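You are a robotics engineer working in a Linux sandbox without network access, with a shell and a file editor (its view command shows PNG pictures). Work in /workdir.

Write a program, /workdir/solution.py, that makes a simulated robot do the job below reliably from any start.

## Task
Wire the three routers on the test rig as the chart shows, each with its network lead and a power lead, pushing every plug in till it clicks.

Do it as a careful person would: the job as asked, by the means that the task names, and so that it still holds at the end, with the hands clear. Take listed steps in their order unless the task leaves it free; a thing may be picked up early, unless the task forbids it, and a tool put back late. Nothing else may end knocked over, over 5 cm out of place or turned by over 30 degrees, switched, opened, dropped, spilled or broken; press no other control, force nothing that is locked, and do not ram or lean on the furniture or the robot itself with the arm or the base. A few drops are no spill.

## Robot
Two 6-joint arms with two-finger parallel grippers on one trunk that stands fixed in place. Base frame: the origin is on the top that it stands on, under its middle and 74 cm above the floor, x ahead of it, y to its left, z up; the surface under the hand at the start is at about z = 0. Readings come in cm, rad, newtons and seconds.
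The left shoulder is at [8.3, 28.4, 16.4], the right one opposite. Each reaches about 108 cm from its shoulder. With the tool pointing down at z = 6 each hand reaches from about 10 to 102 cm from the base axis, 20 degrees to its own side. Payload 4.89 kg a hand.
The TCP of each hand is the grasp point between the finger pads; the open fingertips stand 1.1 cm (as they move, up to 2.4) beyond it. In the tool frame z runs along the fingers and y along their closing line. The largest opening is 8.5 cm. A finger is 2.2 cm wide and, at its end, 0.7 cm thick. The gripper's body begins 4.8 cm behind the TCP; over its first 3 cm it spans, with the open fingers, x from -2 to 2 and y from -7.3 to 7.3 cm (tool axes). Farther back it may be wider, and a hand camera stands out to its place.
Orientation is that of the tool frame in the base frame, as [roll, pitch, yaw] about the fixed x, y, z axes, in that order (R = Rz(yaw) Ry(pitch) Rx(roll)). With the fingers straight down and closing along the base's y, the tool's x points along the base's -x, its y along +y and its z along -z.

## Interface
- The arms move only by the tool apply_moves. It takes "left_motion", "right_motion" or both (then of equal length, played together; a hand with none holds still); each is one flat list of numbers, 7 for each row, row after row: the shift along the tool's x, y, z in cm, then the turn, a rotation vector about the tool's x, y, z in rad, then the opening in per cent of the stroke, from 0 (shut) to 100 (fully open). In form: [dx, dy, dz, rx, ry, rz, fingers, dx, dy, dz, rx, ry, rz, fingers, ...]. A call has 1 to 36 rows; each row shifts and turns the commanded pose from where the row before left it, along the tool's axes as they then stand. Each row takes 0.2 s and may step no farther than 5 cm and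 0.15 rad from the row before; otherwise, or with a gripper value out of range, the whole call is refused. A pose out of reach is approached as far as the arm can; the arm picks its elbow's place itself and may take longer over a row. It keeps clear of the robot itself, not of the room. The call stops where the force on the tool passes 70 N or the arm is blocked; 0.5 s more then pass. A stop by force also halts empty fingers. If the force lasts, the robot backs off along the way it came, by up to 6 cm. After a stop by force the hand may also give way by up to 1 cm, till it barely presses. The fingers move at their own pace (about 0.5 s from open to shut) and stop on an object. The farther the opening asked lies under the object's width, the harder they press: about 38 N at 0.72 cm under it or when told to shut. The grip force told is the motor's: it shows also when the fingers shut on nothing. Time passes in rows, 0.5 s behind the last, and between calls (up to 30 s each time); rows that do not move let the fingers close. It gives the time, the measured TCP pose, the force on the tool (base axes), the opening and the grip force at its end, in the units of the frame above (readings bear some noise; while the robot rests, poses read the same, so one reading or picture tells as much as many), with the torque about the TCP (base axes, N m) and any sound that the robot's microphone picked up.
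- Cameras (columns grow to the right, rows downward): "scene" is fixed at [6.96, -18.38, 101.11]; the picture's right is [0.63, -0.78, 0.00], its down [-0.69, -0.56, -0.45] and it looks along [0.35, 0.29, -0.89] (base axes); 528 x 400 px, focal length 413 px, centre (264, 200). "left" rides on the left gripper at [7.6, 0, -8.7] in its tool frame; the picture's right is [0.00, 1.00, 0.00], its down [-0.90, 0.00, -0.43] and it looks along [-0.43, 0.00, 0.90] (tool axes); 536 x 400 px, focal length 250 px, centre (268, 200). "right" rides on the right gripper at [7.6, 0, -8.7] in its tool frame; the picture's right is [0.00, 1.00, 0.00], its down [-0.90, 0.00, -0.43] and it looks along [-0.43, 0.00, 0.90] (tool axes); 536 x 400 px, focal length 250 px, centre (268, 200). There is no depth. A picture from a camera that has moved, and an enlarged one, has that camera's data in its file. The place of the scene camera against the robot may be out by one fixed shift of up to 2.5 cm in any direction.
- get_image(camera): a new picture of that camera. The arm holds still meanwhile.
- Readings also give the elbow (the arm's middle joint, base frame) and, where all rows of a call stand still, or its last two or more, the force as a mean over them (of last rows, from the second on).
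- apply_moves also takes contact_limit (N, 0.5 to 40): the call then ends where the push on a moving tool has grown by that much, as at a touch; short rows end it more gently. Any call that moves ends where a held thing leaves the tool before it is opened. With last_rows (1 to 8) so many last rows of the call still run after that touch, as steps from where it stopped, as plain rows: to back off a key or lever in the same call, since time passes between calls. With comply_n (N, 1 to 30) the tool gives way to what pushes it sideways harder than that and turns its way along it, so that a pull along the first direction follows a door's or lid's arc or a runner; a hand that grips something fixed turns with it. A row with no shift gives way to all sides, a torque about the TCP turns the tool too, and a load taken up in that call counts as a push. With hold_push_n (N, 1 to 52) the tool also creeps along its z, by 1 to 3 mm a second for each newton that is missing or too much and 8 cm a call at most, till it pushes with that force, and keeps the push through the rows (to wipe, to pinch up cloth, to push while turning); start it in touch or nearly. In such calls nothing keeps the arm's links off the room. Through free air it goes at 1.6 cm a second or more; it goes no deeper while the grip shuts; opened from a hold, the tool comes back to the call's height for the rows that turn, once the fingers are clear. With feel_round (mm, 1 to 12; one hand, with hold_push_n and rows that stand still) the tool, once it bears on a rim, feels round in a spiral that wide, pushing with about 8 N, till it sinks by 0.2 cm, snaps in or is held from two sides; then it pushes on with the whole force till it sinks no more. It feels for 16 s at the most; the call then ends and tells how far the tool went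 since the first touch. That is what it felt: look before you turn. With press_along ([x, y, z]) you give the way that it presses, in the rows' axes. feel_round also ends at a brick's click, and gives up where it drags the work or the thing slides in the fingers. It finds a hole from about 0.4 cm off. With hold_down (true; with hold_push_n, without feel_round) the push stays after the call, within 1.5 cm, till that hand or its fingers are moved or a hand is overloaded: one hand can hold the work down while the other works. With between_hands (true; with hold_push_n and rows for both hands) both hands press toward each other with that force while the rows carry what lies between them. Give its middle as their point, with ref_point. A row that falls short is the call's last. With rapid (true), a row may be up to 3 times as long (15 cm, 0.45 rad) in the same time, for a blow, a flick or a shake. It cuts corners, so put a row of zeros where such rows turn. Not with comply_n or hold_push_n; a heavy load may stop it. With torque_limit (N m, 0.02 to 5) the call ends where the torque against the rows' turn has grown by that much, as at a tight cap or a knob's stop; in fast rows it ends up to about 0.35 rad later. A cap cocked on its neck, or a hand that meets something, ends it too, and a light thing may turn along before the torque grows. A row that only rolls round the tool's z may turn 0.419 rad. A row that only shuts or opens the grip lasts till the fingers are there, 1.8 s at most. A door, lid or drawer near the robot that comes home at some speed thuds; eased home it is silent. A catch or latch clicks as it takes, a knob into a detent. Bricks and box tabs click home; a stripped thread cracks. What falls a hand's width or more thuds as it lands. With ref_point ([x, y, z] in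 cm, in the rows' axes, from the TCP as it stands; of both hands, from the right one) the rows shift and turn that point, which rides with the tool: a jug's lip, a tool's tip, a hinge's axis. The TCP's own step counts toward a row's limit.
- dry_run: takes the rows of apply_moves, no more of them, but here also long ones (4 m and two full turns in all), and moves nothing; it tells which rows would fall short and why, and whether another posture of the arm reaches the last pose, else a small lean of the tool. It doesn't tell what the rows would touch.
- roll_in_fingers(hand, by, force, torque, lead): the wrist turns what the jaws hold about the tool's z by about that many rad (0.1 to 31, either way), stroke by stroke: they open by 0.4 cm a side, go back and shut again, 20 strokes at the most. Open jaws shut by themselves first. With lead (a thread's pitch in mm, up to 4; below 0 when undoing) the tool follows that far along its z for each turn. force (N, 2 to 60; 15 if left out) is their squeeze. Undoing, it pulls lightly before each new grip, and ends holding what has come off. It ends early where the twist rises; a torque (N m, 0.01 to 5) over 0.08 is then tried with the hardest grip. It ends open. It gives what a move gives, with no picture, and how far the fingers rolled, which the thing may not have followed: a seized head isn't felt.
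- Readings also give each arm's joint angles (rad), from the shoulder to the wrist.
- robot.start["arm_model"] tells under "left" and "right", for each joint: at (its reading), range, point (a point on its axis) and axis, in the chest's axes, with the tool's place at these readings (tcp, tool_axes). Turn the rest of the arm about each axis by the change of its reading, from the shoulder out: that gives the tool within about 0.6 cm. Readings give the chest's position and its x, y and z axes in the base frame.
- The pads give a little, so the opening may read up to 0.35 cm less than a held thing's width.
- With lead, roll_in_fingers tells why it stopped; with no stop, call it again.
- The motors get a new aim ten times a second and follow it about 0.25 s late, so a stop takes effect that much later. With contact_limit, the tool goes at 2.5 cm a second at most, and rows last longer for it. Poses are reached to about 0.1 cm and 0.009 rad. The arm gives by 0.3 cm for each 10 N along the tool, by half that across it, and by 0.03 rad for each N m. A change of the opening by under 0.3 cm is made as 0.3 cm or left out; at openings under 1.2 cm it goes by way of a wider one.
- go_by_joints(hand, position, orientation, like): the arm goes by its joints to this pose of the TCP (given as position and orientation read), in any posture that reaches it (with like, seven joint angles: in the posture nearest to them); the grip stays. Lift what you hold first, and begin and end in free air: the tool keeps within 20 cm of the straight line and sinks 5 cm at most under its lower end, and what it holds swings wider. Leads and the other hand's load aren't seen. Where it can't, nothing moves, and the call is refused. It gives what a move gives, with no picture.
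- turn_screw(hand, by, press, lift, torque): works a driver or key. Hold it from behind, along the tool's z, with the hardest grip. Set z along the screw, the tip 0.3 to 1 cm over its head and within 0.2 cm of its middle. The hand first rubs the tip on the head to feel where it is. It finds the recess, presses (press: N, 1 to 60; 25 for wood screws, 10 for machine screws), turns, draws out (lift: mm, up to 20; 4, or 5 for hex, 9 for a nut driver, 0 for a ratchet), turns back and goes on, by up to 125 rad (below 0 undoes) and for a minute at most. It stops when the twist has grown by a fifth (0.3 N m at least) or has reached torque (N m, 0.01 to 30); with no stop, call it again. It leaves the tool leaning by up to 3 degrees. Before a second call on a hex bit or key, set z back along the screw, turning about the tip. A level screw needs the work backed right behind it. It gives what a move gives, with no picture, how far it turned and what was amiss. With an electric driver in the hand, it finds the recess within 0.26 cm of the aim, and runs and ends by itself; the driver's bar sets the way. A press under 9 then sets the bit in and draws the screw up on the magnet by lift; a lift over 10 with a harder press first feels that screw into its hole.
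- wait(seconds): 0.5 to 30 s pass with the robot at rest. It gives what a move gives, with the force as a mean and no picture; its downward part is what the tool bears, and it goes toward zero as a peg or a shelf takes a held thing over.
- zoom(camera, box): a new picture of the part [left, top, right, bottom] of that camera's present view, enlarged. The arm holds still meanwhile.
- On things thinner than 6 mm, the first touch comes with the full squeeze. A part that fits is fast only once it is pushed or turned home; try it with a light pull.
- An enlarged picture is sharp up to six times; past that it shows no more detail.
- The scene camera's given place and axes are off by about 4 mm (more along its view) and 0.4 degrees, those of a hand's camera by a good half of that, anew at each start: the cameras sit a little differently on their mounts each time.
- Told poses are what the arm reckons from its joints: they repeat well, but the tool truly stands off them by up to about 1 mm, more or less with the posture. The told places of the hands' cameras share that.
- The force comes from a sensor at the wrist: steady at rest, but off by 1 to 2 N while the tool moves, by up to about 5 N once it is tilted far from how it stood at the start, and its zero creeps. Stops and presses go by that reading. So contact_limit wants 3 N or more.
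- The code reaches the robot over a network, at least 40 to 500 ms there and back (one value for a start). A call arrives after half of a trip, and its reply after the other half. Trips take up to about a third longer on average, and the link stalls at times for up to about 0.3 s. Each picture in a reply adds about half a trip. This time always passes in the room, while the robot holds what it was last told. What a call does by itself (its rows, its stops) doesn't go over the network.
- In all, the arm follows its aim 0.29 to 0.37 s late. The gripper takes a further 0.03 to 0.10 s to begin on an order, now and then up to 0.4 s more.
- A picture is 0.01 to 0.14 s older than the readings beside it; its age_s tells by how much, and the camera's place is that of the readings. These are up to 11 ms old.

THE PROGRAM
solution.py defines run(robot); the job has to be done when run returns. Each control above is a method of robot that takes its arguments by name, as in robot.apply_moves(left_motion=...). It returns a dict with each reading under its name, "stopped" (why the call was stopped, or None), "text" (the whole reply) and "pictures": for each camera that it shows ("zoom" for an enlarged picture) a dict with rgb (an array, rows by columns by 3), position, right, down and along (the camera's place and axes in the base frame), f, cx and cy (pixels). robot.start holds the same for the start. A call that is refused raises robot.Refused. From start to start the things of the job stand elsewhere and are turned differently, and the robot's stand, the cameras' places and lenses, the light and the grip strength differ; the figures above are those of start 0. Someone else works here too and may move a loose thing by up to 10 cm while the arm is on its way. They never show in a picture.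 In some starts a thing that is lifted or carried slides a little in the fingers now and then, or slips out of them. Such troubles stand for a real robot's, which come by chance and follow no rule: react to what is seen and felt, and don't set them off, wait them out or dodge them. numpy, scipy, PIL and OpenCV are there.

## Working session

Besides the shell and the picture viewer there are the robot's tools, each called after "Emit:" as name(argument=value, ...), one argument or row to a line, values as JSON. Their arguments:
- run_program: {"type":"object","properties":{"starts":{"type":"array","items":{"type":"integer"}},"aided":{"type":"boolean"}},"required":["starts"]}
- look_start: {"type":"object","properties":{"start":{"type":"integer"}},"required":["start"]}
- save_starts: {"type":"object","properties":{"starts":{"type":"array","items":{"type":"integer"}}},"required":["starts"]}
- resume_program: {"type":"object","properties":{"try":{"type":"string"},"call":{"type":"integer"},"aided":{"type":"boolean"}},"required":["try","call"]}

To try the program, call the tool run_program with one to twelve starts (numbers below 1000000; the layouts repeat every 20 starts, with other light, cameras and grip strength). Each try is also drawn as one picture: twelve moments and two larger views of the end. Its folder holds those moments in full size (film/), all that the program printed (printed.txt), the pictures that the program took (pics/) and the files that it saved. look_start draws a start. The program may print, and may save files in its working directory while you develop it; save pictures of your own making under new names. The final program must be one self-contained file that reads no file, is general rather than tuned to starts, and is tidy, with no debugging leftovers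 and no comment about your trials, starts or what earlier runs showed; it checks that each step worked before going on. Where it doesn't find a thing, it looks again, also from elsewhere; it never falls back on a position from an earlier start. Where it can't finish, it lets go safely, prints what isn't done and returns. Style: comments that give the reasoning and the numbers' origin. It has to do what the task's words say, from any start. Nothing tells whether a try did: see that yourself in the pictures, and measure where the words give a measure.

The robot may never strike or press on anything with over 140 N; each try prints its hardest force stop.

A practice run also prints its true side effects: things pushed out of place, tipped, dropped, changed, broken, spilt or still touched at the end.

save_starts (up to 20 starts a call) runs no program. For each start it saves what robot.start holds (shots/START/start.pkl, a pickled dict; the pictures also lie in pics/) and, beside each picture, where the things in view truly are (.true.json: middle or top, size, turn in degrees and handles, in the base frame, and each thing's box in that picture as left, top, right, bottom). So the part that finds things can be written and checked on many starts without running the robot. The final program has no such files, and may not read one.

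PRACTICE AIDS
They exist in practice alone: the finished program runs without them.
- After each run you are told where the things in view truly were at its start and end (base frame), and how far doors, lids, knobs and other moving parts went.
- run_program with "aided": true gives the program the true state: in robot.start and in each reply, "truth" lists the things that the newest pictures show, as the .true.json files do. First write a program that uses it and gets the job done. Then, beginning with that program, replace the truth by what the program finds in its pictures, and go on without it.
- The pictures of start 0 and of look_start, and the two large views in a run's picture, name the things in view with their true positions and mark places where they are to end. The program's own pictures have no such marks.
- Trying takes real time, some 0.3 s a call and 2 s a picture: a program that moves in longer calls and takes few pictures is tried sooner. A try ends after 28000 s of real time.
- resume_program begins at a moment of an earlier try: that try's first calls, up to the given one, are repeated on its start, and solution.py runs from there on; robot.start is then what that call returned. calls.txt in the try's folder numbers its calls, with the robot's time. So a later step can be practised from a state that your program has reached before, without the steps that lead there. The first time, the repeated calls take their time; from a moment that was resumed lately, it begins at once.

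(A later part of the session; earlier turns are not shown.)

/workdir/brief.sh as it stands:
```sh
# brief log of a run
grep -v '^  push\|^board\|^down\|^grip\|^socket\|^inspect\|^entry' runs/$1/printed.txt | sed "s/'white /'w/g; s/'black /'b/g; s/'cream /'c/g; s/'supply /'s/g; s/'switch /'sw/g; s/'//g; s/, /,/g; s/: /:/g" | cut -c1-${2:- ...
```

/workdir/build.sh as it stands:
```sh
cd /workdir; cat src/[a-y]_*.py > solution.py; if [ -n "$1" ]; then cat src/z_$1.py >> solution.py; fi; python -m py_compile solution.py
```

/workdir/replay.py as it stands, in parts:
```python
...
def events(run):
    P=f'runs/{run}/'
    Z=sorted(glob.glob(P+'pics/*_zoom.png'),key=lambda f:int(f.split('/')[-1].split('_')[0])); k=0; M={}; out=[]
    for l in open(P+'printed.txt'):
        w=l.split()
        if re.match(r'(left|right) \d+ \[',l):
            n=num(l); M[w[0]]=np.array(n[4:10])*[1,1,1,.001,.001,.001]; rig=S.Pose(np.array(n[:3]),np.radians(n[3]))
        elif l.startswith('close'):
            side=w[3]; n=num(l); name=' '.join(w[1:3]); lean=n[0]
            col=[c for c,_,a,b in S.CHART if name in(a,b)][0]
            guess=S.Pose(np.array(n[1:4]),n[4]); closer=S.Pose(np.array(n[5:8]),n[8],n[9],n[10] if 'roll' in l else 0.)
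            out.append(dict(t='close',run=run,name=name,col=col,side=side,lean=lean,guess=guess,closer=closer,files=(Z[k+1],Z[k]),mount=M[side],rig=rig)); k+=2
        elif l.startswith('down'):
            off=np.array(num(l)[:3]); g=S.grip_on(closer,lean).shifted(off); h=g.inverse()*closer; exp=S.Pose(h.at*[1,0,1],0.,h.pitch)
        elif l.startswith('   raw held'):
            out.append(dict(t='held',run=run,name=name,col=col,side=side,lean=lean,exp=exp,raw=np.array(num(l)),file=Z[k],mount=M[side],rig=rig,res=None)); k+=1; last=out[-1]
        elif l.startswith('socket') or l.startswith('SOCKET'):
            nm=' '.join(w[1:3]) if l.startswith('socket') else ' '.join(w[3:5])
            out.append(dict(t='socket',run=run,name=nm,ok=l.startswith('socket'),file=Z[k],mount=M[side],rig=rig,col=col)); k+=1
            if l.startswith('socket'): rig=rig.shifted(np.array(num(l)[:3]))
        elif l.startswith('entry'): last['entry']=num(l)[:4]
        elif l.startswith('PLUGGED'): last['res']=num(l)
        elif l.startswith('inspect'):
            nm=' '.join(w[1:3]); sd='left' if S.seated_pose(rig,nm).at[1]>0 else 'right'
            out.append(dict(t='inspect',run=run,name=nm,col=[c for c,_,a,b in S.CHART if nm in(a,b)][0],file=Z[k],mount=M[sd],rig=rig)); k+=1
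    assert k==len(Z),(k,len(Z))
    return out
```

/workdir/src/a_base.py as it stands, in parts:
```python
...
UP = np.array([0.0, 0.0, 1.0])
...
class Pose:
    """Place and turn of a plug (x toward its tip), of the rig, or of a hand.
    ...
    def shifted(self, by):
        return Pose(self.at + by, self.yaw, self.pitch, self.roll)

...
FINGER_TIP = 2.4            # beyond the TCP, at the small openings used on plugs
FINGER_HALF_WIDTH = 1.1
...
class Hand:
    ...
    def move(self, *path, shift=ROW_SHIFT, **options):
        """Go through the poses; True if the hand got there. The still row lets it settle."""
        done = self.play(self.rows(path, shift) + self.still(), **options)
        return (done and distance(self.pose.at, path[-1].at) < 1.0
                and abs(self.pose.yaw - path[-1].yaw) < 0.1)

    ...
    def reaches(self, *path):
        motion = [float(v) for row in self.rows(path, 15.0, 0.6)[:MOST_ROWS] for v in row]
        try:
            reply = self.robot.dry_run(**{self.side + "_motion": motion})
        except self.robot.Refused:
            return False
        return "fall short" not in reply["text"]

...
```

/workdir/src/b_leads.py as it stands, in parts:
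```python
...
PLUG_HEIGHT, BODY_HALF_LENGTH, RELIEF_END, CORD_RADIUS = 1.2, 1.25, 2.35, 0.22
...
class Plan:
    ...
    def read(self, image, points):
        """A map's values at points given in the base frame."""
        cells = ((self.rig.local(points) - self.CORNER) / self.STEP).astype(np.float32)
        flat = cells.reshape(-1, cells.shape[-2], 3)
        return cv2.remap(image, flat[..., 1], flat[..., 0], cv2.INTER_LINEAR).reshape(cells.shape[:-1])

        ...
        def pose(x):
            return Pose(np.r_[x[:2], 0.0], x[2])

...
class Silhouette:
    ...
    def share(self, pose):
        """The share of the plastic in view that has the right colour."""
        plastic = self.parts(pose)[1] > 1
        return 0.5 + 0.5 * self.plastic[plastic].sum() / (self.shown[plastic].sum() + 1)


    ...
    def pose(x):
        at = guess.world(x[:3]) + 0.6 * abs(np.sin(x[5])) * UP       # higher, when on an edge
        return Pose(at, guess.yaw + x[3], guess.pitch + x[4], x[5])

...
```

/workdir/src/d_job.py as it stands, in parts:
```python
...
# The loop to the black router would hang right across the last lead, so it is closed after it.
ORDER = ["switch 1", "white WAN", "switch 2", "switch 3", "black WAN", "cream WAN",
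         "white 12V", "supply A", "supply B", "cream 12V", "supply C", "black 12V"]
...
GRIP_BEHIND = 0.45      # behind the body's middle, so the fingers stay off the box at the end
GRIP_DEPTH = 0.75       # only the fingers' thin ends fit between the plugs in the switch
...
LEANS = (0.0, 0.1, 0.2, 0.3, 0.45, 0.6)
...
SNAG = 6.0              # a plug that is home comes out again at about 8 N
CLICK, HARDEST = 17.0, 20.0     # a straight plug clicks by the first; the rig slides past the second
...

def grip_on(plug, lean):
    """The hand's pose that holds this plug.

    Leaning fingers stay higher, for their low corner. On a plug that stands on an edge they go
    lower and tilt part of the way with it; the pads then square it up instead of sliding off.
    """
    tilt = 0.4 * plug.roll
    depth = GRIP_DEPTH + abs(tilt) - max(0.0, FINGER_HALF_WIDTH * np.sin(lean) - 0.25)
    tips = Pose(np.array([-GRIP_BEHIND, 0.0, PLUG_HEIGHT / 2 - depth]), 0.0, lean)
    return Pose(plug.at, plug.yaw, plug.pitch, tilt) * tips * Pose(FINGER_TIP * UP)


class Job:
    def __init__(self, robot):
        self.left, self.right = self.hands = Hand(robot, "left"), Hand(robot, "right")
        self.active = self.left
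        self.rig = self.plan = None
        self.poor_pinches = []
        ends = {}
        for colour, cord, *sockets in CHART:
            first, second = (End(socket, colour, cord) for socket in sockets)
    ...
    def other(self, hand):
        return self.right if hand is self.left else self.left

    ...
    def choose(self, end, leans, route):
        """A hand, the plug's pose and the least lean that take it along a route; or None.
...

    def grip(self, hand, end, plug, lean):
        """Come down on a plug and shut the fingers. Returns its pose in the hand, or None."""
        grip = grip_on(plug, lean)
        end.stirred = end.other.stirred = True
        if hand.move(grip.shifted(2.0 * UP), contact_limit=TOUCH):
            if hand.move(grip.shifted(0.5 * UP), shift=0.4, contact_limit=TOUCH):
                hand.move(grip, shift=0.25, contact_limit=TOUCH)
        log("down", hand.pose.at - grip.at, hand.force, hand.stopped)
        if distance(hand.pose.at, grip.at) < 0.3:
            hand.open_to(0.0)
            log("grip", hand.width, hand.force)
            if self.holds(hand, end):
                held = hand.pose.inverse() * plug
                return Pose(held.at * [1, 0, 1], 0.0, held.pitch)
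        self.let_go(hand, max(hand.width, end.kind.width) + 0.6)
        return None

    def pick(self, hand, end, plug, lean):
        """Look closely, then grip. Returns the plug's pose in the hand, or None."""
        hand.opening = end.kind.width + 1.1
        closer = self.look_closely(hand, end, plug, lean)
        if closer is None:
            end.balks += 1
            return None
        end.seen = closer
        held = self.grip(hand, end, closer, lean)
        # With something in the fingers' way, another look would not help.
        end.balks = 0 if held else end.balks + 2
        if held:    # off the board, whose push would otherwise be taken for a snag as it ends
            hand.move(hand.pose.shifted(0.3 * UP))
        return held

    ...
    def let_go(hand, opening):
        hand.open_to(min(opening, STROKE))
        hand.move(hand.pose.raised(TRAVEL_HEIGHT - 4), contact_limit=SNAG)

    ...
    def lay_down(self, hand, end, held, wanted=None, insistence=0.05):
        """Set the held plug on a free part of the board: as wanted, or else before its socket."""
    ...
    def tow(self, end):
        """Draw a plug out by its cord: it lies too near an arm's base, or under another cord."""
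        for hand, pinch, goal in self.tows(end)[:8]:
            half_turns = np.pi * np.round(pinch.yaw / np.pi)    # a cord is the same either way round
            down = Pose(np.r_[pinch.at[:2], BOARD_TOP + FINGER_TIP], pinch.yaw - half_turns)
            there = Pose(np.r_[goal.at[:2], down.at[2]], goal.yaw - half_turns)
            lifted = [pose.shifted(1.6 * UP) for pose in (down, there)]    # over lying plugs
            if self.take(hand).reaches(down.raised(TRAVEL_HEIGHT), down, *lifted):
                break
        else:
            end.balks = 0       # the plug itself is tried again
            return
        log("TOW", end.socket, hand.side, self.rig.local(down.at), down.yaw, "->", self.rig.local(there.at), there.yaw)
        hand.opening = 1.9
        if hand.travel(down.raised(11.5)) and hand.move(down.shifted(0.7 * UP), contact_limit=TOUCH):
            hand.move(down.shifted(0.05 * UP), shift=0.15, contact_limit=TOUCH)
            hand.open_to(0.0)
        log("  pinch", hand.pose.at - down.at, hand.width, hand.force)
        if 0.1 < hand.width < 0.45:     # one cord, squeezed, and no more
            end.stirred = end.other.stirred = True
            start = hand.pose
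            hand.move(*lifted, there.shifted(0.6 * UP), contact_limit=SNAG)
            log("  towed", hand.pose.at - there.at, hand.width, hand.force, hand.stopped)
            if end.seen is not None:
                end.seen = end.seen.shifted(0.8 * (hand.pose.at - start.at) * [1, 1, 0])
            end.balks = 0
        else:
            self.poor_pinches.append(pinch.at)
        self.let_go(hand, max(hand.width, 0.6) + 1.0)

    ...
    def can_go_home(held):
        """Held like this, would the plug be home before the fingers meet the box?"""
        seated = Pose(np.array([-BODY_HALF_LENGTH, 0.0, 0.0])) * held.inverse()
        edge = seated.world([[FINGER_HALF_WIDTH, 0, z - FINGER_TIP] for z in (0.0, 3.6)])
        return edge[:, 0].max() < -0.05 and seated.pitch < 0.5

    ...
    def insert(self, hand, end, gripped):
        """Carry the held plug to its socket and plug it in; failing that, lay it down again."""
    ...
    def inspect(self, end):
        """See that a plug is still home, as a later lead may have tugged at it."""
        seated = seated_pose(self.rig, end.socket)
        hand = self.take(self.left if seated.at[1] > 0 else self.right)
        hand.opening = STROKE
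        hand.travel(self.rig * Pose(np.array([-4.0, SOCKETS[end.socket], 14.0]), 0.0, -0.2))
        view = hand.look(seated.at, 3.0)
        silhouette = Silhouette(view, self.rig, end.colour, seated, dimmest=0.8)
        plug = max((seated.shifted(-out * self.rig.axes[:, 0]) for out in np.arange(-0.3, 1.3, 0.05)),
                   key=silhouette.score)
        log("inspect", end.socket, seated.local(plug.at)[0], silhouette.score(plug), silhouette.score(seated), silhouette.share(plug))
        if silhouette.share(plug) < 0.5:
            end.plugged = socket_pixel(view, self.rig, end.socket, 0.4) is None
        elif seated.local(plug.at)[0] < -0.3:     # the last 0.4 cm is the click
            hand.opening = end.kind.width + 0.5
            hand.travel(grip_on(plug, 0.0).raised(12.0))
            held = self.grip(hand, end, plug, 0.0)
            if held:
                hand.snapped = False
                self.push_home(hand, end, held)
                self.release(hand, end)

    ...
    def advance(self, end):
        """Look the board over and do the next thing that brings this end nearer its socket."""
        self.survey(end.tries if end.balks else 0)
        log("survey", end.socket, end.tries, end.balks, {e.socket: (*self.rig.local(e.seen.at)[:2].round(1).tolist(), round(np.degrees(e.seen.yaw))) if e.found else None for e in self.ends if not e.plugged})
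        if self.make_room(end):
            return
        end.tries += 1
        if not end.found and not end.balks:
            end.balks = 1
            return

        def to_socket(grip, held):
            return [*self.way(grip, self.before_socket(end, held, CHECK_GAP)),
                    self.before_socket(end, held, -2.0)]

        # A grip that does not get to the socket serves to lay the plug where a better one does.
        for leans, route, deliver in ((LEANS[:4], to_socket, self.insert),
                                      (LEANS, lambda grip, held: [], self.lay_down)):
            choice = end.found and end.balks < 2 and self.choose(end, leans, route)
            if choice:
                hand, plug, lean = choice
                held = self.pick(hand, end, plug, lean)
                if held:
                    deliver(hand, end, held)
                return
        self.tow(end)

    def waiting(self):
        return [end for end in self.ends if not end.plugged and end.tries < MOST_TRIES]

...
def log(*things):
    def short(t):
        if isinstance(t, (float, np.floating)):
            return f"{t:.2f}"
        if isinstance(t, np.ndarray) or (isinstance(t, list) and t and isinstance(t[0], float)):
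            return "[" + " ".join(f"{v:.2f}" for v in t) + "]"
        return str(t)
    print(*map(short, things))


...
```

```bash
cd /workdir; grep -h -B4 -A2 '^ORDER' src_019/d_job.py old_d_job_017.py | cut -c1-140; for r in runs/0{0,1}*; do grep -h -m1 '^ORDER' $r/solution.py | cut -c1-90; done | uniq -c; python t5.py 029_start2 a 0 18 3; sh brief.sh 029_start2 330 | grep -v 'raw held\|^close' | cut -c1-110 | head -50
```

```text
# ---------------------------------------------------------------- the job
# Leads nearest the boxes go first, so that no plug has to come out from under a finished loop.
ORDER = ["switch 1", "switch 2", "switch 3", "white WAN", "black WAN", "cream WAN",
         "white 12V", "supply A", "supply B", "cream 12V", "supply C", "black 12V"]
PATIENCE, MOST_TRIES = 6, 6       # an end waits for the others after so many tries
--


# ---------------------------------------------------------------- the job
# Leads nearest the boxes go first, so that no plug has to come out from under a finished loop.
ORDER = ["white WAN", "switch 1", "switch 2", "switch 3", "black WAN", "cream WAN",
         "white 12V", "supply A", "supply B", "cream 12V", "supply C", "black 12V"]
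ATTEMPTS = 10
      2 ORDER = ["white WAN", "switch 1", "switch 2", "switch 3", "black WAN", "cream WAN",
      2 ORDER = ["switch 1", "switch 2", "switch 3", "white WAN", "black WAN", "cream WAN",
26
right 55 [39.98 -4.18 0.00] -0.01 [0.09 -0.02 -0.32] [-2.63 0.85 3.85]
left 49 [39.99 -4.18 0.00] 0.07 [-0.03 0.19 0.14] [-1.04 1.67 1.67]
survey switch 1 0 0 {sw1:(-6.5,-3.9,-90),wWAN:(-6.5,30.2,90),sw2:(-9.8,11.5,90),sw3:(-13.0,29.6,90),bWAN:(-9.7
make room switch 3 [-19.41 29.57 2.00] 1.57 True
lay down at [-19.00 27.00 2.00] 1.57 1.77
survey switch 1 0 0 {sw1:(-6.5,-3.9,-90),wWAN:(-6.7,30.2,90),sw2:(-9.8,11.5,90),sw3:(-19.4,27.2,95),bWAN:(-9.8
PLUGGED switch 1 1.23 [0.10 -0.80 -3.40]
survey white WAN 0 0 {wWAN:(-6.7,34.7,25),sw2:(-9.8,11.5,90),sw3:(-19.2,27.2,95),bWAN:(-9.7,-25.7,-90),cWAN:(-
PLUGGED white WAN 1.34 [-0.10 -0.60 -3.00]
survey switch 2 0 0 {sw2:(-9.8,11.5,90),sw3:(-19.4,27.2,95),bWAN:(-9.8,-25.7,-90),cWAN:(-13.1,-31.3,-95),w12V:
PLUGGED switch 2 1.22 [-0.90 -0.20 -0.60]
survey switch 3 0 0 {sw3:(-19.4,27.3,95),bWAN:(-10.1,-13.9,-70),cWAN:(-13.0,-31.1,-95),w12V:(-16.2,31.1,90),sA
survey switch 3 1 2 {sw3:(-19.2,27.2,95),bWAN:(-10.1,-13.8,-70),cWAN:(-13.0,-31.0,-95),w12V:(-16.1,31.1,90),sA
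TOW switch 3 left [-15.54 7.80 3.80] -1.20 -> [-6.26 -3.98 3.80] -0.90
  pinch [0.03 -0.03 0.40] 0.35 [-0.30 -1.10 1.30]
  towed [0.00 -0.02 0.53] 0.35 [-0.50 0.00 0.00] None
survey switch 3 2 0 {sw3:(-16.4,13.4,125),bWAN:(-3.8,-15.9,-90),cWAN:(-16.0,-40.6,-115),w12V:(-16.2,31.2,90),s
make room switch 3 [-16.52 33.70 2.00] 1.58 True
lay down at [-15.00 34.00 2.00] 1.58 4.20
CARRY ended stopped in row 7 (left hand):the force on the tool changed by as much as was asked; the commanded 
survey switch 3 2 1 {sw3:(-16.5,13.6,130),bWAN:(-3.7,-15.8,-85),cWAN:(-14.8,-41.0,-85),w12V:(-16.1,31.2,95),sA
make room switch 3 [-17.14 32.63 2.00] 1.60 True
lay down at [-14.00 33.00 2.00] 1.60 5.10
CARRY ended stopped in row 7 (left hand):the force on the tool changed by as much as was asked; the commanded 
survey switch 3 2 1 {sw3:(-16.4,13.7,130),bWAN:(-3.7,-15.8,-85),cWAN:(-14.9,-40.8,-90),w12V:(-16.1,31.2,95),sA
make room switch 3 [-16.89 32.92 2.00] 1.60 True
lay down at [-14.00 33.00 2.00] 1.60 4.76
CARRY ended stopped in row 7 (left hand):the force on the tool changed by as much as was asked; the commanded 
survey switch 3 2 1 {sw3:(-16.5,14.0,135),bWAN:(-3.7,-15.8,-85),cWAN:(-14.9,-40.7,-90),w12V:(-16.2,31.3,95),sA
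PLUGGED switch 3 1.18 [-0.50 -0.50 -0.30]
survey black WAN 0 0 {bWAN:(-4.3,-14.4,-70),cWAN:(-15.4,-40.4,-90),w12V:(-16.2,31.4,95),sA:(-16.1,-21.1,-90),s
BADLY held or stopped None
lay down at [-9.00 -11.50 2.00] 0.00 0.70
survey black WAN 1 0 {bWAN:(-8.3,-13.3,-30),cWAN:(-15.4,-40.6,-90),w12V:(-16.2,31.5,95),sA:(-16.1,-20.6,-90),s
PLUGGED black WAN 1.41 [-1.00 0.20 -2.00]
survey cream WAN 0 0 {cWAN:(-15.4,-40.4,-90),w12V:(-16.1,31.2,95),sA:(-16.1,-20.8,-90),sB:(-19.2,-31.4,-90),c1
TOW cream WAN right [-13.59 -14.40 3.80] 1.35 -> [-9.78 2.17 3.80] 1.35
  pinch [0.05 -0.01 0.04] 0.39 [-1.10 0.00 0.70]
  towed [-3.72 -16.27 1.63] 0.39 [-1.10 -3.00 -0.60] stopped in row 2 (right hand):the force on the tool chang
survey cream WAN 1 0 {cWAN:(-15.3,-40.6,-90),w12V:(-16.1,31.2,95),sA:(-16.1,-20.8,-90),sB:(-19.2,-31.3,-90),c1
TOW cream WAN right [-13.55 -14.55 3.80] 1.36 -> [-10.04 2.09 3.80] 1.36
  pinch [0.11 -0.02 0.03] 0.39 [-0.40 0.20 1.20]
  towed [-3.42 -16.36 1.57] 0.39 [-0.30 -4.40 -0.50] stopped in row 2 (right hand):the force on the tool chang
survey cream WAN 2 0 {cWAN:(-15.1,-40.4,-90),w12V:(-16.1,31.2,95),sA:(-16.1,-20.8,-90),sB:(-19.2,-31.4,-90),c1
TOW cream WAN right [-13.50 -14.38 3.80] 1.35 -> [-9.69 2.19 3.80] 1.35
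  pinch [0.07 0.02 0.05] 0.39 [-0.90 -0.30 1.10]
  towed [-3.68 -16.09 1.58] 0.39 [-0.20 0.40 -0.70] stopped in row 2 (right hand):the force on the tool change
survey cream WAN 3 0 {cWAN:(-13.3,-40.1,-90),w12V:(-16.1,31.2,95),sA:(-16.1,-20.8,-90),sB:(-19.2,-31.4,-90),c1
TOW cream WAN right [-12.81 -22.41 3.80] -1.55 -> [-8.63 -8.01 3.80] -1.85
  pinch [0.02 -0.01 0.03] 0.39 [0.00 -0.30 2.30]grep: runs/002_start1/solution.py: No such file or directory
```

View /workdir/view/a.png

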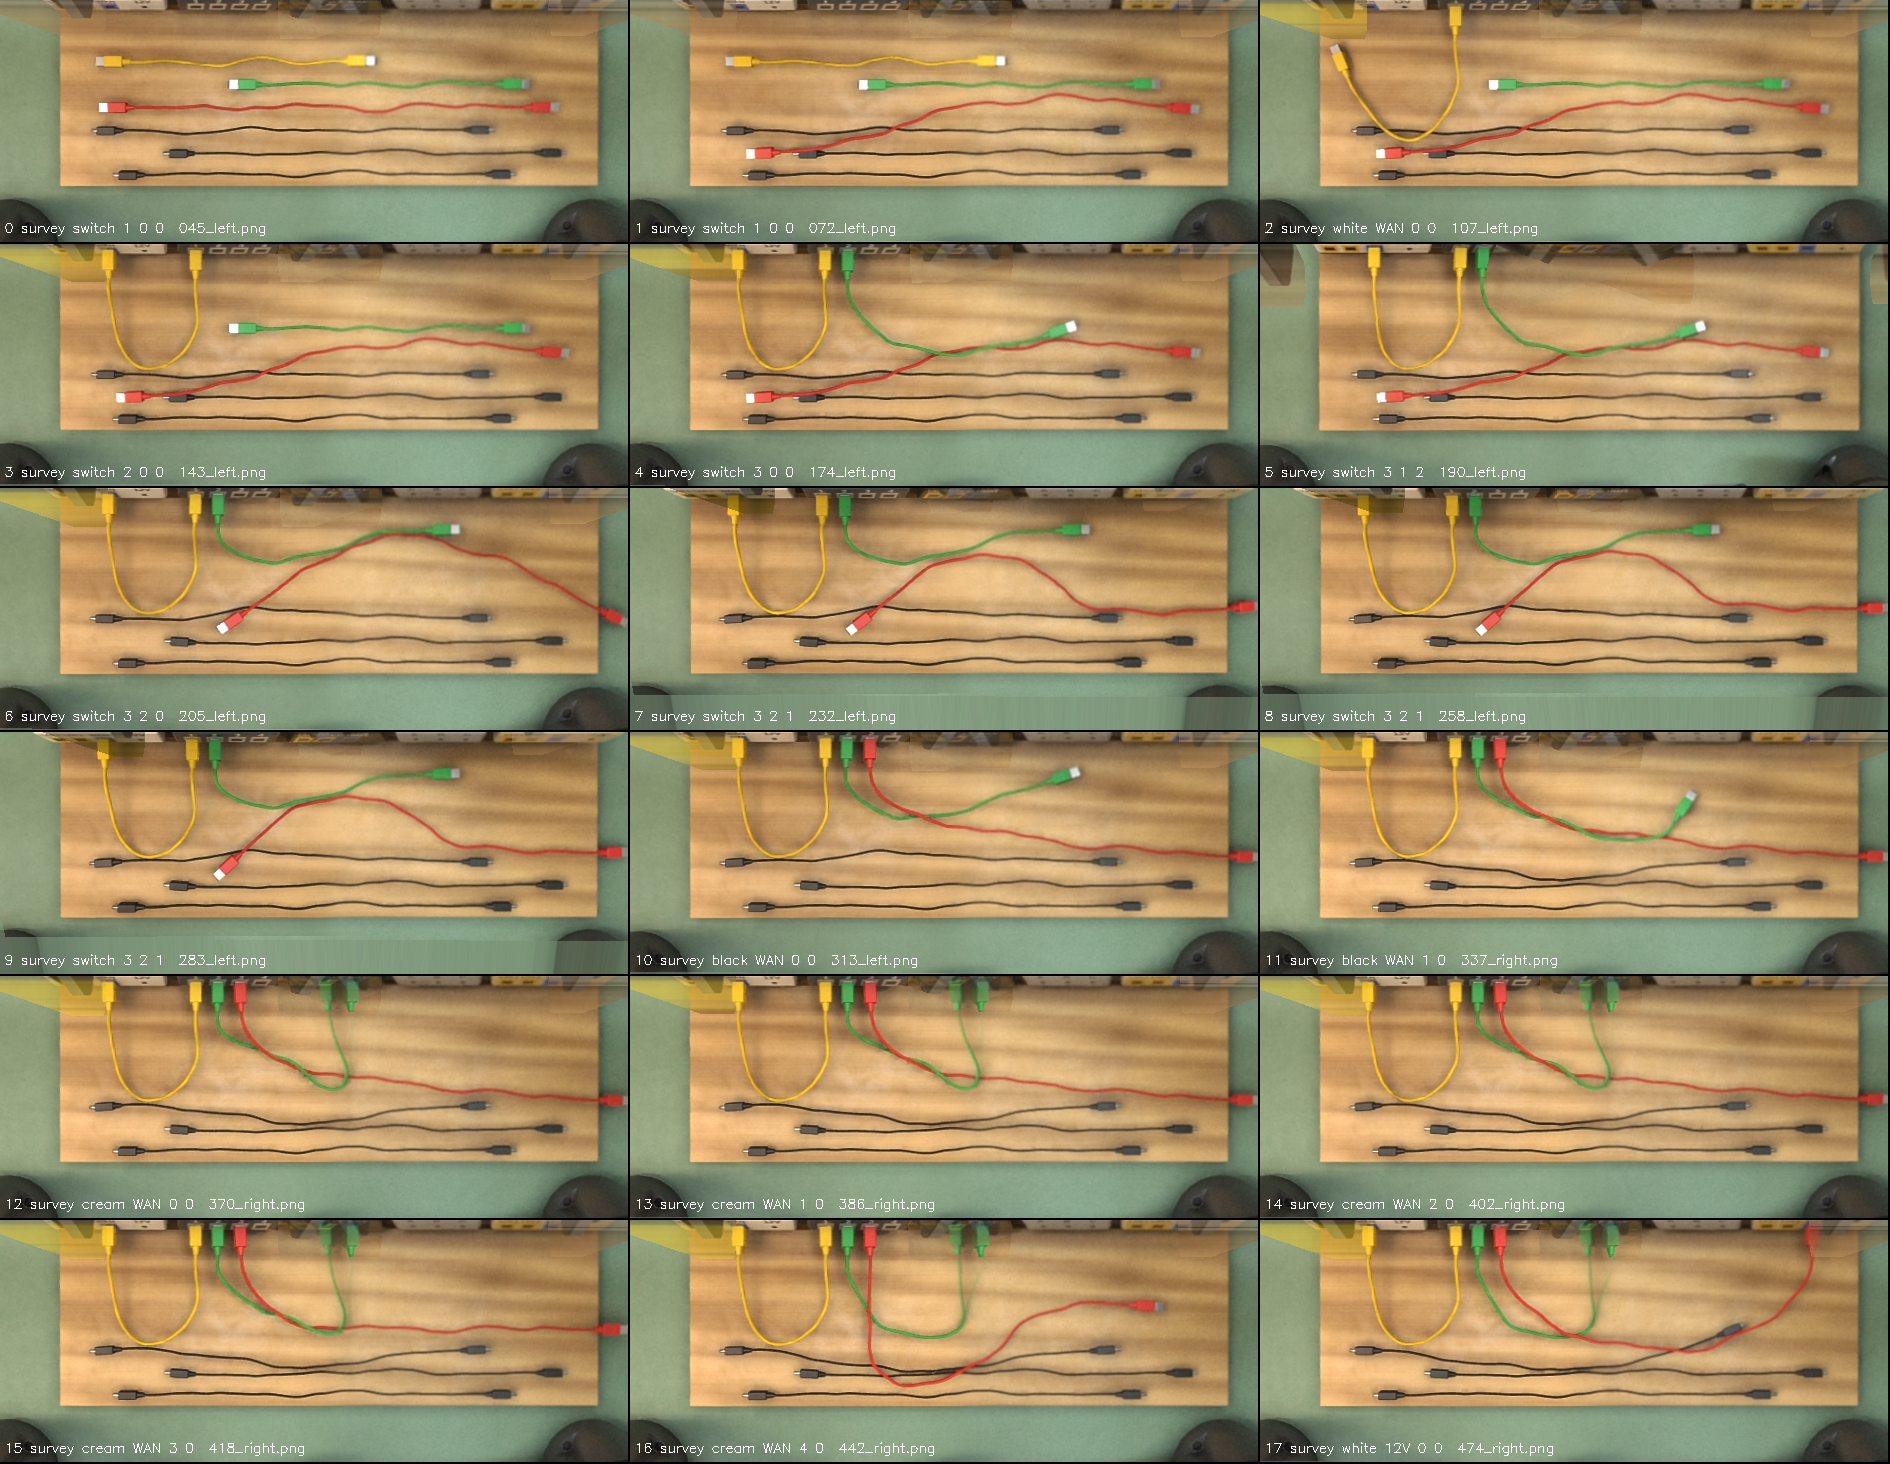

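```bash
cd /workdir; grep -A3 -m2 '^close switch 3' runs/029_start2/printed.txt | cut -c1-250; grep -A8 -m1 '^close black WAN' runs/029_start2/printed.txt | cut -c1-200;  grep -A22 -m1 '^close switch 2' runs/029_start5/printed.txt | cut -c1-200
```

```text
close switch 3 left 0.10 [27.00 25.38 2.00] 1.57 -> [26.97 25.38 1.96] 1.57 0.00 roll 0.00 score 15.21 8.74 0.99
down [-0.02 -0.04 -0.11] [-0.10 -0.20 -0.40] None
grip 1.48 [-0.10 0.10 -0.10]
lay down at [-19.00 27.00 2.00] 1.57 1.77
--
close switch 3 left 0.00 [20.55 23.12 2.00] 1.66 -> [20.72 22.95 2.23] 1.64 -0.15 roll 0.00 score 14.82 8.77 0.98
down [-0.03 -0.01 2.27] [0.10 -0.20 0.50] None
board [-0.19 0.00 0.00] 0.00
survey switch 3 1 2 {'switch 3': (-19.2, 27.2, 95), 'black WAN': (-10.1, -13.8, -70), 'cream WAN': (-13.0, -31.0, -95), 'white 12V': (-16.1, 31.1, 90), 'supply A': (-16.1, -21.3, -90), 'supply B': (-19.2, -31.3, -90), 'cream 12V': (-22.2, -24.3, -90)
close black WAN right 0.00 [35.73 -18.56 2.00] -1.22 -> [35.62 -18.68 1.96] -1.25 0.00 roll 0.00 score 13.38 7.22 0.95
down [-0.05 0.01 0.26] [-1.80 0.10 1.30] stopped in row 3 (right hand): the force on the tool changed by as much as was asked; the commanded pose now lies on the row's line, as far along as the tool g
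grip 1.52 [-0.50 0.30 0.60]
   raw held [-0.28 0.04 -0.03 0.12]
BADLY held or stopped None
lay down at [-9.00 -11.50 2.00] 0.00 0.70
board [-0.09 0.00 0.00] 0.00
survey black WAN 1 0 {'black WAN': (-8.3, -13.3, -30), 'cream WAN': (-15.4, -40.6, -90), 'white 12V': (-16.2, 31.5, 95), 'supply A': (-16.1, -20.6, -90), 'supply B': (-19.2, -31.3, -90), 'cream 12V': 
close black WAN right 0.00 [31.69 -17.52 2.00] -0.52 -> [31.50 -17.55 2.10] -0.55 0.00 roll 0.10 score 13.60 8.22 0.97
close switch 2 left 0.00 [29.55 9.52 2.00] 1.57 -> [29.60 9.64 2.12] 1.59 0.00 roll 0.00 score 13.14 8.51 0.88
down [0.06 -0.03 -0.04] [0.40 0.10 0.40] None
grip 1.52 [0.70 0.20 0.60]
   raw held [0.26 -0.04 0.01 0.02]
socket switch 2 [-0.01 -0.01 0.00]
entry 0.04 [-1.10 -0.10 1.00] [0.04 -0.02 -0.10] 1.49
  push 0.08 [-7.60 -1.20 0.20] -0.00 False
  push 0.12 [-14.10 -0.80 3.50] -0.01 False
NO CLICK
   raw held [0.26 -0.04 0.00 0.04]
socket switch 2 [0.02 0.01 0.00]
entry 0.64 [0.70 0.10 0.20] [0.64 -0.00 0.01] 1.49
  push 0.64 [-6.30 2.10 2.90] -0.00 False
  push 0.73 [-9.40 -0.90 0.50] -0.01 False
  push 0.77 [-12.70 -0.60 3.80] -0.01 False
  push 0.82 [-13.40 0.90 1.50] -0.01 False
  push 0.84 [-14.30 1.10 1.20] -0.01 False
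  push 1.22 [-8.30 1.10 -0.60] -0.01 True
PLUGGED switch 2 1.23 [-0.10 0.10 -3.30]
board [-0.09 0.09 0.00] 0.00
survey switch 3 0 0 {'white WAN': (-16.4, 22.5, 95), 'switch 3': (-18.6, 26.6, 95), 'black WAN': (-10.1, -14.4, -75), 'cream WAN': (-13.1, -31.7, -95), 'white 12V': (-16.5, 30.9, 85), 'supply A': (-16
close switch 3 left 0.10 [20.54 24.51 2.00] 1.66 -> [20.52 24.66 2.00] 1.67 0.00 roll 0.00 score 14.91 8.30 0.98
down [-0.05 0.03 0.03] [0.90 0.20 0.20] None
```

```bash
cd /workdir; python - <<'EOF'
def sub(f,a,b):
    s=open(f).read(); assert s.count(a)==1,(a,s.count(a)); open(f,'w').write(s.replace(a,b))
def between(f,a,b,new):
    s=open(f).read(); i=s.index(a); j=s.index(b,i); open(f,'w').write(s[:i]+new+s[j:])
J='src/d_job.py'
between(J,'def grip_on','class Job','''def grip_on(plug, lean, follow=0.0):
    """The hand's pose that holds this plug; it follows the plug's roll by the given share.

    Leaning fingers stay higher, for their low corner. On a plug that stands on an edge they go
    lower, so that the pads square it up instead of sliding off.
    """
    depth = GRIP_DEPTH + 0.4 * abs(plug.roll) - max(0.0, FINGER_HALF_WIDTH * np.sin(lean) - 0.25)
    tips = Pose(np.array([-GRIP_BEHIND, 0.0, PLUG_HEIGHT / 2 - depth]), 0.0, lean)
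    return Pose(plug.at, plug.yaw, plug.pitch, follow * plug.roll) * tips * Pose(FINGER_TIP * UP)


''')
sub(J,'''    def grip(self, hand, end, plug, lean):
        """Come down on a plug and shut the fingers. Returns its pose in the hand, or None."""
        grip = grip_on(plug, lean)
''','''    def grip(self, hand, end, plug, grip):
        """Come down on a plug and shut the fingers. Returns its pose in the hand, or None."""
''')
sub(J,'''        held = self.grip(hand, end, closer, lean)
''','''        # The plug's slope or roll may take the wrist out of reach; the hand then leans otherwise.
        grips = (grip_on(closer, lean + more, follow)
                 for follow in (0.4, 0.2, 0.0) for more in (0.0, 0.12, -0.12, 0.24, 0.36))
        grip = next((g for g in grips if hand.reaches(g.shifted(2.0 * UP), g)), None)
        log("chosen", grip and grip.pitch, grip and grip.roll)
        held = grip and self.grip(hand, end, closer, grip)
''')
sub(J,"held = self.grip(hand, end, plug, 0.0)","held = self.grip(hand, end, plug, grip_on(plug, 0.0))")
between(J,'''        # A grip that does not get to the socket serves''','    def waiting','''        # A grip that does not get to the socket serves to lay the plug where a better one does.
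        choice = end.found and end.balks < 2 and (self.choose(end, LEANS[:4], to_socket)
                                                  or self.choose(end, LEANS, lambda grip, held: []))
        if not choice:
            self.tow(end)
            return
        hand, plug, lean = choice
        held = self.pick(hand, end, plug, lean)
        if held and self.can_go_home(held) and hand.reaches(*to_socket(hand.pose, held)):
            self.insert(hand, end, held)
        elif held:
            self.lay_down(hand, end, held)

''')
sub(J,"seated.pitch < 0.5","seated.pitch < 0.42")
sub(J,"pose.shifted(1.6 * UP) for pose in (down, there)]    # over lying plugs","pose.shifted(2.5 * UP) for pose in (down, there)]    # over lying plugs")
between(J,'''        if 0.1 < hand.width < 0.45:''','''        self.let_go(hand, max(hand.width, 0.6) + 1.0)''','''        start, towed = hand.pose, False
        if 0.1 < hand.width < 0.45:     # one cord, squeezed, and no more
            end.stirred = end.other.stirred = True
            towed = hand.move(*lifted, there.shifted(0.6 * UP), contact_limit=SNAG)
            log("  towed", hand.pose.at - there.at, hand.width, hand.force, hand.stopped)
            if end.seen is not None:
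                end.seen = end.seen.shifted(0.8 * (hand.pose.at - start.at) * [1, 1, 0])
            end.balks = 0
        if not towed:
            self.poor_pinches.append(pinch.at)
''')
sub(J,'ORDER = ["switch 1", "white WAN", ','ORDER = ["white WAN", "switch 1", ')
sub(J,"    print(*map(short, things))\n","    with open('log.txt', 'a') as file:\n        print(*map(short, things), file=file)\n")
EOF
sed -i 's#runs/$1/printed.txt#$(ls runs/$1/log.txt runs/$1/printed.txt 2>/dev/null | head -1)#; s#^grep -v .^  push#grep -v '"'"'^chosen\\|^  push#' brief.sh; cat brief.sh
sed -i "s#open(P+'printed.txt')#open((glob.glob(P+'log.txt')+[P+'printed.txt'])[0])#" replay.py t5.py
cat > odd.sh <<'EOF'
for d in runs/$1_start*; do r=$(basename $d); echo "== $r $(grep -c '^survey' $d/log.txt) surveys; $(tail -1 $d/printed.txt)"; sh brief.sh $r ${2:-150} | grep  'UNWIND\|TOW\|CARRY\|NO CLICK\|SOCKET\|BADLY\|FELT\|roll -\?0.[1-9]'; grep '^down' $d/log.txt | awk '$4+0>0.3' | cut -c1-70; grep '^grip' $d/log.txt | awk '$2<1.1||$2>1.6||($2>1.3&&$2<1.4)'; grep 'raw held' $d/log.txt | tr -d '[]' | awk '$3>.25||$3<-.25||$5>.15||$5<-.15||$6>.15||$6<-.1'; grep '^inspect' $d/log.txt | awk '$4<-.2'; done
EOF
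sh build.sh
```

```text
# brief log of a run
grep -v '^chosen\|^  push\|^board\|^down\|^grip\|^socket\|^inspect\|^entry' $(ls runs/$1/log.txt runs/$1/printed.txt 2>/dev/null | head -1) | sed "s/'white /'w/g; s/'black /'b/g; s/'cream /'c/g; s/'supply /'s/g; s/'switch /'sw/g; s/'//g; s/, /,/g; s/: /:/g" | cut -c1-${2:-230}
```

Emit:
run_program(
  starts=[22,25,12,14,15,16],
)

```text
start 22: the program ran to its end; ended at 1055 s after 586 calls; force stops 0; side effects: none; picture: runs/030_start22/film.png
truly, at the start (base frame, cm): yellow network lead middle [33.4, 8.8, 1.7]; yellow network plug middle [33.4, 26.0, 2.0], turned 0.0 degrees; yellow network plug middle [33.4, -8.5, 2.0], turned -180.0 degrees; green network lead middle [30.2, -11.2, 1.7]; green network plug middle [30.2, 7.5, 2.0], turned 0.0 degrees; green network plug middle [30.2, -30.0, 2.0], turned -180.0 degrees; red network lead middle [27.0, -4.2, 1.7]; red network plug middle [27.0, 25.5, 2.0], turned 0.0 degrees; red network plug middle [27.0, -34.0, 2.0], turned -180.0 degrees; black power lead middle [23.7, 0.8, 1.6]; black power plug middle [23.8, 26.8, 2.0], turned 0.0 degrees; black power plug middle [23.8, -25.3, 2.0], turned -180.0 degrees; black power lead middle [20.5, -9.2, 1.6]; black power plug middle [20.6, 16.8, 2.0], turned 0.0 degrees; black power plug middle [20.6, -35.3, 2.0], turned -180.0 degrees; black power lead middle [17.6, -2.2, 1.6]
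truly, at the end (base frame, cm): yellow network lead middle [29.8, 20.2, 3.2]; yellow network plug middle [38.8, 25.6, 4.8], turned -91.0 degrees; yellow network plug middle [38.7, 14.4, 4.8], turned -88.0 degrees; green network lead middle [29.6, 3.2, 3.1]; green network plug middle [38.8, 11.7, 4.8], turned -91.0 degrees; green network plug middle [38.8, -5.5, 4.8], turned -90.0 degrees; red network lead middle [28.1, -12.4, 2.8]; red network plug middle [38.9, 8.8, 4.8], turned -89.0 degrees; red network plug middle [38.8, -34.3, 4.8], turned -93.0 degrees; black power lead middle [28.9, 2.3, 2.9]; black power plug middle [38.6, 21.0, 4.8], turned -89.0 degrees; black power plug middle [38.7, -16.5, 4.8], turned -91.0 degrees; black power lead middle [25.3, -15.1, 2.8]; black power plug middle [38.7, -9.9, 4.8], turned -90.0 degrees; black power plug middle [38.6, -19.7, 4.8], turned -90.0 degrees; black power lead middle [25.4, -31.2, 2.8]
All twelve plugs are home.

start 25: the program ran to its end; ended at 1048 s after 529 calls; force stops 0; side effects: none; picture: runs/030_start25/film.png
truly, at the start (base frame, cm): yellow network lead middle [32.8, 11.1, 1.7]; yellow network plug middle [32.6, 28.3, 2.0], turned 1.0 degrees; yellow network plug middle [33.0, -6.2, 2.0], turned -179.0 degrees; green network lead middle [29.8, -9.0, 1.7]; green network plug middle [29.6, 9.8, 2.0], turned 1.0 degrees; green network plug middle [30.0, -27.7, 2.0], turned -179.0 degrees; red network lead middle [26.5, -2.0, 1.7]; red network plug middle [26.2, 27.8, 2.0], turned 1.0 degrees; red network plug middle [26.9, -31.7, 2.0], turned -179.0 degrees; black power lead middle [23.2, 3.0, 1.6]; black power plug middle [22.9, 29.0, 2.0], turned 1.0 degrees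; black power plug middle [23.6, -23.1, 2.0], turned -179.0 degrees; black power lead middle [20.1, -7.1, 1.6]; black power plug middle [19.9, 19.0, 2.0], turned 1.0 degrees; black power plug middle [20.5, -33.1, 2.0], turned -179.0 degrees; black power lead middle [17.1, -0.1, 1.6]
truly, at the end (base frame, cm): yellow network lead middle [29.1, 22.7, 3.2]; yellow network plug middle [38.0, 28.0, 4.8], turned -92.0 degrees; yellow network plug middle [38.1, 16.8, 4.8], turned -89.0 degrees; green network lead middle [29.0, 5.4, 3.1]; green network plug middle [38.2, 14.1, 4.8], turned -90.0 degrees; green network plug middle [38.3, -3.1, 4.8], turned -89.0 degrees; red network lead middle [27.7, -10.1, 2.8]; red network plug middle [38.1, 11.2, 4.8], turned -88.0 degrees; red network plug middle [38.7, -32.0, 4.8], turned -92.0 degrees; black power lead middle [28.3, 4.6, 2.9]; black power plug middle [37.8, 23.4, 4.8], turned -88.0 degrees; black power plug middle [38.3, -14.1, 4.8], turned -91.0 degrees; black power lead middle [24.9, -13.0, 2.8]; black power plug middle [38.2, -7.6, 4.8], turned -89.0 degrees; black power plug middle [38.4, -17.4, 4.8], turned -89.0 degrees; black power lead middle [25.2, -28.9, 2.6]
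All twelve plugs are home.

start 12: the program ran to its end; ended at 994 s after 534 calls; force stops 0; side effects: none; picture: runs/030_start12/film.png
truly, at the start (base frame, cm): yellow network lead middle [33.4, 8.8, 1.7]; yellow network plug middle [33.4, 26.0, 2.0], turned 0.0 degrees; yellow network plug middle [33.4, -8.5, 2.0], turned -180.0 degrees; green network lead middle [30.2, -11.3, 1.7]; green network plug middle [30.2, 7.5, 2.0], turned 0.0 degrees; green network plug middle [30.2, -30.0, 2.0], turned -180.0 degrees; red network lead middle [27.0, -4.3, 1.7]; red network plug middle [27.0, 25.5, 2.0], turned 0.0 degrees; red network plug middle [27.0, -34.0, 2.0], turned -180.0 degrees; black power lead middle [23.7, 0.8, 1.6]; black power plug middle [23.8, 26.8, 2.0], turned 0.0 degrees; black power plug middle [23.8, -25.3, 2.0], turned 180.0 degrees; black power lead middle [20.5, -9.3, 1.6]; black power plug middle [20.6, 16.8, 2.0], turned 0.0 degrees; black power plug middle [20.6, -35.3, 2.0], turned 180.0 degrees; black power lead middle [17.6, -2.2, 1.6]
truly, at the end (base frame, cm): yellow network lead middle [29.8, 20.3, 3.2]; yellow network plug middle [38.7, 25.6, 4.8], turned -93.0 degrees; yellow network plug middle [38.8, 14.4, 4.8], turned -89.0 degrees; green network lead middle [29.6, 3.1, 3.1]; green network plug middle [38.8, 11.7, 4.8], turned -91.0 degrees; green network plug middle [38.8, -5.5, 4.8], turned -89.0 degrees; red network lead middle [28.0, -12.6, 2.8]; red network plug middle [38.8, 8.8, 4.8], turned -87.0 degrees; red network plug middle [38.7, -34.4, 4.8], turned -93.0 degrees; black power lead middle [28.9, 2.3, 2.9]; black power plug middle [38.6, 21.0, 4.8], turned -89.0 degrees; black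 power plug middle [38.7, -16.5, 4.8], turned -91.0 degrees; black power lead middle [25.3, -15.1, 2.8]; black power plug middle [38.6, -10.0, 4.8], turned -90.0 degrees; black power plug middle [38.6, -19.7, 4.8], turned -90.0 degrees; black power lead middle [25.3, -31.2, 2.8]
All twelve plugs are home.

start 14: the program ran to its end; ended at 996 s after 571 calls; force stops 0; side effects: none; picture: runs/030_start14/film.png
truly, at the start (base frame, cm): yellow network lead middle [33.4, 8.8, 1.7]; yellow network plug middle [33.4, 26.0, 2.0], turned 0.0 degrees; yellow network plug middle [33.4, -8.5, 2.0], turned -180.0 degrees; green network lead middle [30.2, -11.3, 1.7]; green network plug middle [30.2, 7.5, 2.0], turned 0.0 degrees; green network plug middle [30.2, -30.0, 2.0], turned -180.0 degrees; red network lead middle [27.0, -4.3, 1.7]; red network plug middle [27.0, 25.5, 2.0], turned 0.0 degrees; red network plug middle [27.0, -34.0, 2.0], turned -180.0 degrees; black power lead middle [23.7, 0.8, 1.6]; black power plug middle [23.8, 26.8, 2.0], turned 0.0 degrees; black power plug middle [23.8, -25.3, 2.0], turned 180.0 degrees; black power lead middle [20.5, -9.3, 1.6]; black power plug middle [20.6, 16.8, 2.0], turned 0.0 degrees; black power plug middle [20.6, -35.3, 2.0], turned 180.0 degrees; black power lead middle [17.6, -2.2, 1.6]
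truly, at the end (base frame, cm): yellow network lead middle [29.8, 20.3, 3.2]; yellow network plug middle [38.8, 25.6, 4.8], turned -91.0 degrees; yellow network plug middle [38.8, 14.4, 4.8], turned -89.0 degrees; green network lead middle [29.6, 3.0, 3.1]; green network plug middle [38.8, 11.7, 4.8], turned -91.0 degrees; green network plug middle [38.8, -5.4, 4.8], turned -90.0 degrees; red network lead middle [28.1, -12.6, 2.8]; red network plug middle [38.9, 8.8, 4.8], turned -89.0 degrees; red network plug middle [38.8, -34.4, 4.8], turned -93.0 degrees; black power lead middle [29.0, 2.3, 3.2]; black power plug middle [38.6, 21.0, 4.8], turned -89.0 degrees; black power plug middle [38.7, -16.5, 4.8], turned -91.0 degrees; black power lead middle [25.2, -15.2, 2.8]; black power plug middle [38.6, -10.0, 4.8], turned -90.0 degrees; black power plug middle [38.6, -19.7, 4.8], turned -90.0 degrees; black power lead middle [25.4, -31.3, 2.8]
All twelve plugs are home.

start 15: the program ran to its end; ended at 1002 s after 586 calls; force stops 0; side effects: none; picture: runs/030_start15/film.png
truly, at the start (base frame, cm): yellow network lead middle [32.8, 9.5, 1.7]; yellow network plug middle [32.9, 26.8, 2.0], turned 0.0 degrees; yellow network plug middle [32.7, -7.7, 2.0], turned 180.0 degrees; green network lead middle [29.5, -10.5, 1.7]; green network plug middle [29.6, 8.3, 2.0], turned 0.0 degrees; green network plug middle [29.4, -29.2, 2.0], turned 180.0 degrees; red network lead middle [26.3, -3.4, 1.7]; red network plug middle [26.5, 26.3, 2.0], turned 0.0 degrees; red network plug middle [26.2, -33.2, 2.0], turned 180.0 degrees; black power lead middle [23.1, 1.6, 1.6]; black power plug middle [23.3, 27.7, 2.0], turned 0.0 degrees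; black power plug middle [23.0, -24.5, 2.0], turned 180.0 degrees; black power lead middle [19.8, -8.4, 1.6]; black power plug middle [20.0, 17.7, 2.0], turned 0.0 degrees; black power plug middle [19.8, -34.5, 2.0], turned 180.0 degrees; black power lead middle [16.9, -1.4, 1.6]
truly, at the end (base frame, cm): yellow network lead middle [29.3, 21.0, 3.2]; yellow network plug middle [38.3, 26.4, 4.8], turned -92.0 degrees; yellow network plug middle [38.2, 15.2, 4.8], turned -89.0 degrees; green network lead middle [29.0, 3.9, 3.1]; green network plug middle [38.2, 12.5, 4.8], turned -92.0 degrees; green network plug middle [38.2, -4.7, 4.8], turned -90.0 degrees; red network lead middle [27.3, -11.8, 2.8]; red network plug middle [38.2, 9.5, 4.8], turned -88.0 degrees; red network plug middle [38.0, -33.6, 4.8], turned -93.0 degrees; black power lead middle [28.3, 3.2, 2.9]; black power plug middle [38.1, 21.8, 4.8], turned -90.0 degrees; black power plug middle [37.8, -15.7, 4.8], turned -92.0 degrees; black power lead middle [24.6, -14.4, 2.8]; black power plug middle [37.9, -9.2, 4.8], turned -90.0 degrees; black power plug middle [37.9, -19.0, 4.8], turned -91.0 degrees; black power lead middle [24.6, -30.4, 2.7]
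All twelve plugs are home.

start 16: the program ran to its end; ended at 1227 s after 556 calls; force stops 0; side effects: none; picture: runs/030_start16/film.png
truly, at the start (base frame, cm): yellow network lead middle [33.4, 8.8, 1.7]; yellow network plug middle [33.4, 26.0, 2.0], turned 0.0 degrees; yellow network plug middle [33.4, -8.5, 2.0], turned -180.0 degrees; green network lead middle [30.2, -11.3, 1.7]; green network plug middle [30.2, 7.5, 2.0], turned 0.0 degrees; green network plug middle [30.2, -30.0, 2.0], turned -180.0 degrees; red network lead middle [27.0, -4.3, 1.7]; red network plug middle [27.0, 25.5, 2.0], turned 0.0 degrees; red network plug middle [27.0, -34.0, 2.0], turned -180.0 degrees; black power lead middle [23.7, 0.8, 1.6]; black power plug middle [23.8, 26.8, 2.0], turned 0.0 degrees; black power plug middle [23.8, -25.3, 2.0], turned 180.0 degrees; black power lead middle [20.5, -9.3, 1.6]; black power plug middle [20.6, 16.8, 2.0], turned 0.0 degrees; black power plug middle [20.6, -35.3, 2.0], turned 180.0 degrees; black power lead middle [17.6, -2.2, 1.6]
truly, at the end (base frame, cm): yellow network lead middle [29.9, 20.2, 3.2]; yellow network plug middle [38.9, 25.6, 4.8], turned -91.0 degrees; yellow network plug middle [38.9, 14.4, 4.8], turned -89.0 degrees; green network lead middle [29.5, 3.0, 3.1]; green network plug middle [38.8, 11.7, 4.8], turned -91.0 degrees; green network plug middle [38.8, -5.4, 4.8], turned -90.0 degrees; red network lead middle [28.2, -12.8, 2.8]; red network plug middle [38.8, 8.8, 4.8], turned -87.0 degrees; red network plug middle [38.9, -34.4, 4.8], turned -91.0 degrees; black power lead middle [28.9, 2.3, 3.2]; black power plug middle [38.6, 21.0, 4.8], turned -89.0 degrees;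 black power plug middle [38.6, -16.5, 4.8], turned -91.0 degrees; black power lead middle [25.3, -15.2, 2.8]; black power plug middle [38.6, -9.9, 4.8], turned -90.0 degrees; black power plug middle [38.7, -19.7, 4.8], turned -90.0 degrees; black power lead middle [25.4, -31.3, 2.8]
All twelve plugs are home.
```

```bash
cd /workdir; ls runs/030_start22; sh odd.sh 030
```

```text
calls.txt
film
film.png
log.txt
pics
printed.txt
solution.py
== 030_start12 15 surveys; All twelve plugs are home.
== 030_start14 17 surveys; All twelve plugs are home.
== 030_start15 17 surveys; All twelve plugs are home.
== 030_start16 16 surveys; All twelve plugs are home.
== 030_start22 17 surveys; All twelve plugs are home.
== 030_start25 15 surveys; All twelve plugs are home.
   raw held -0.07 -0.09 -0.00 0.21
```

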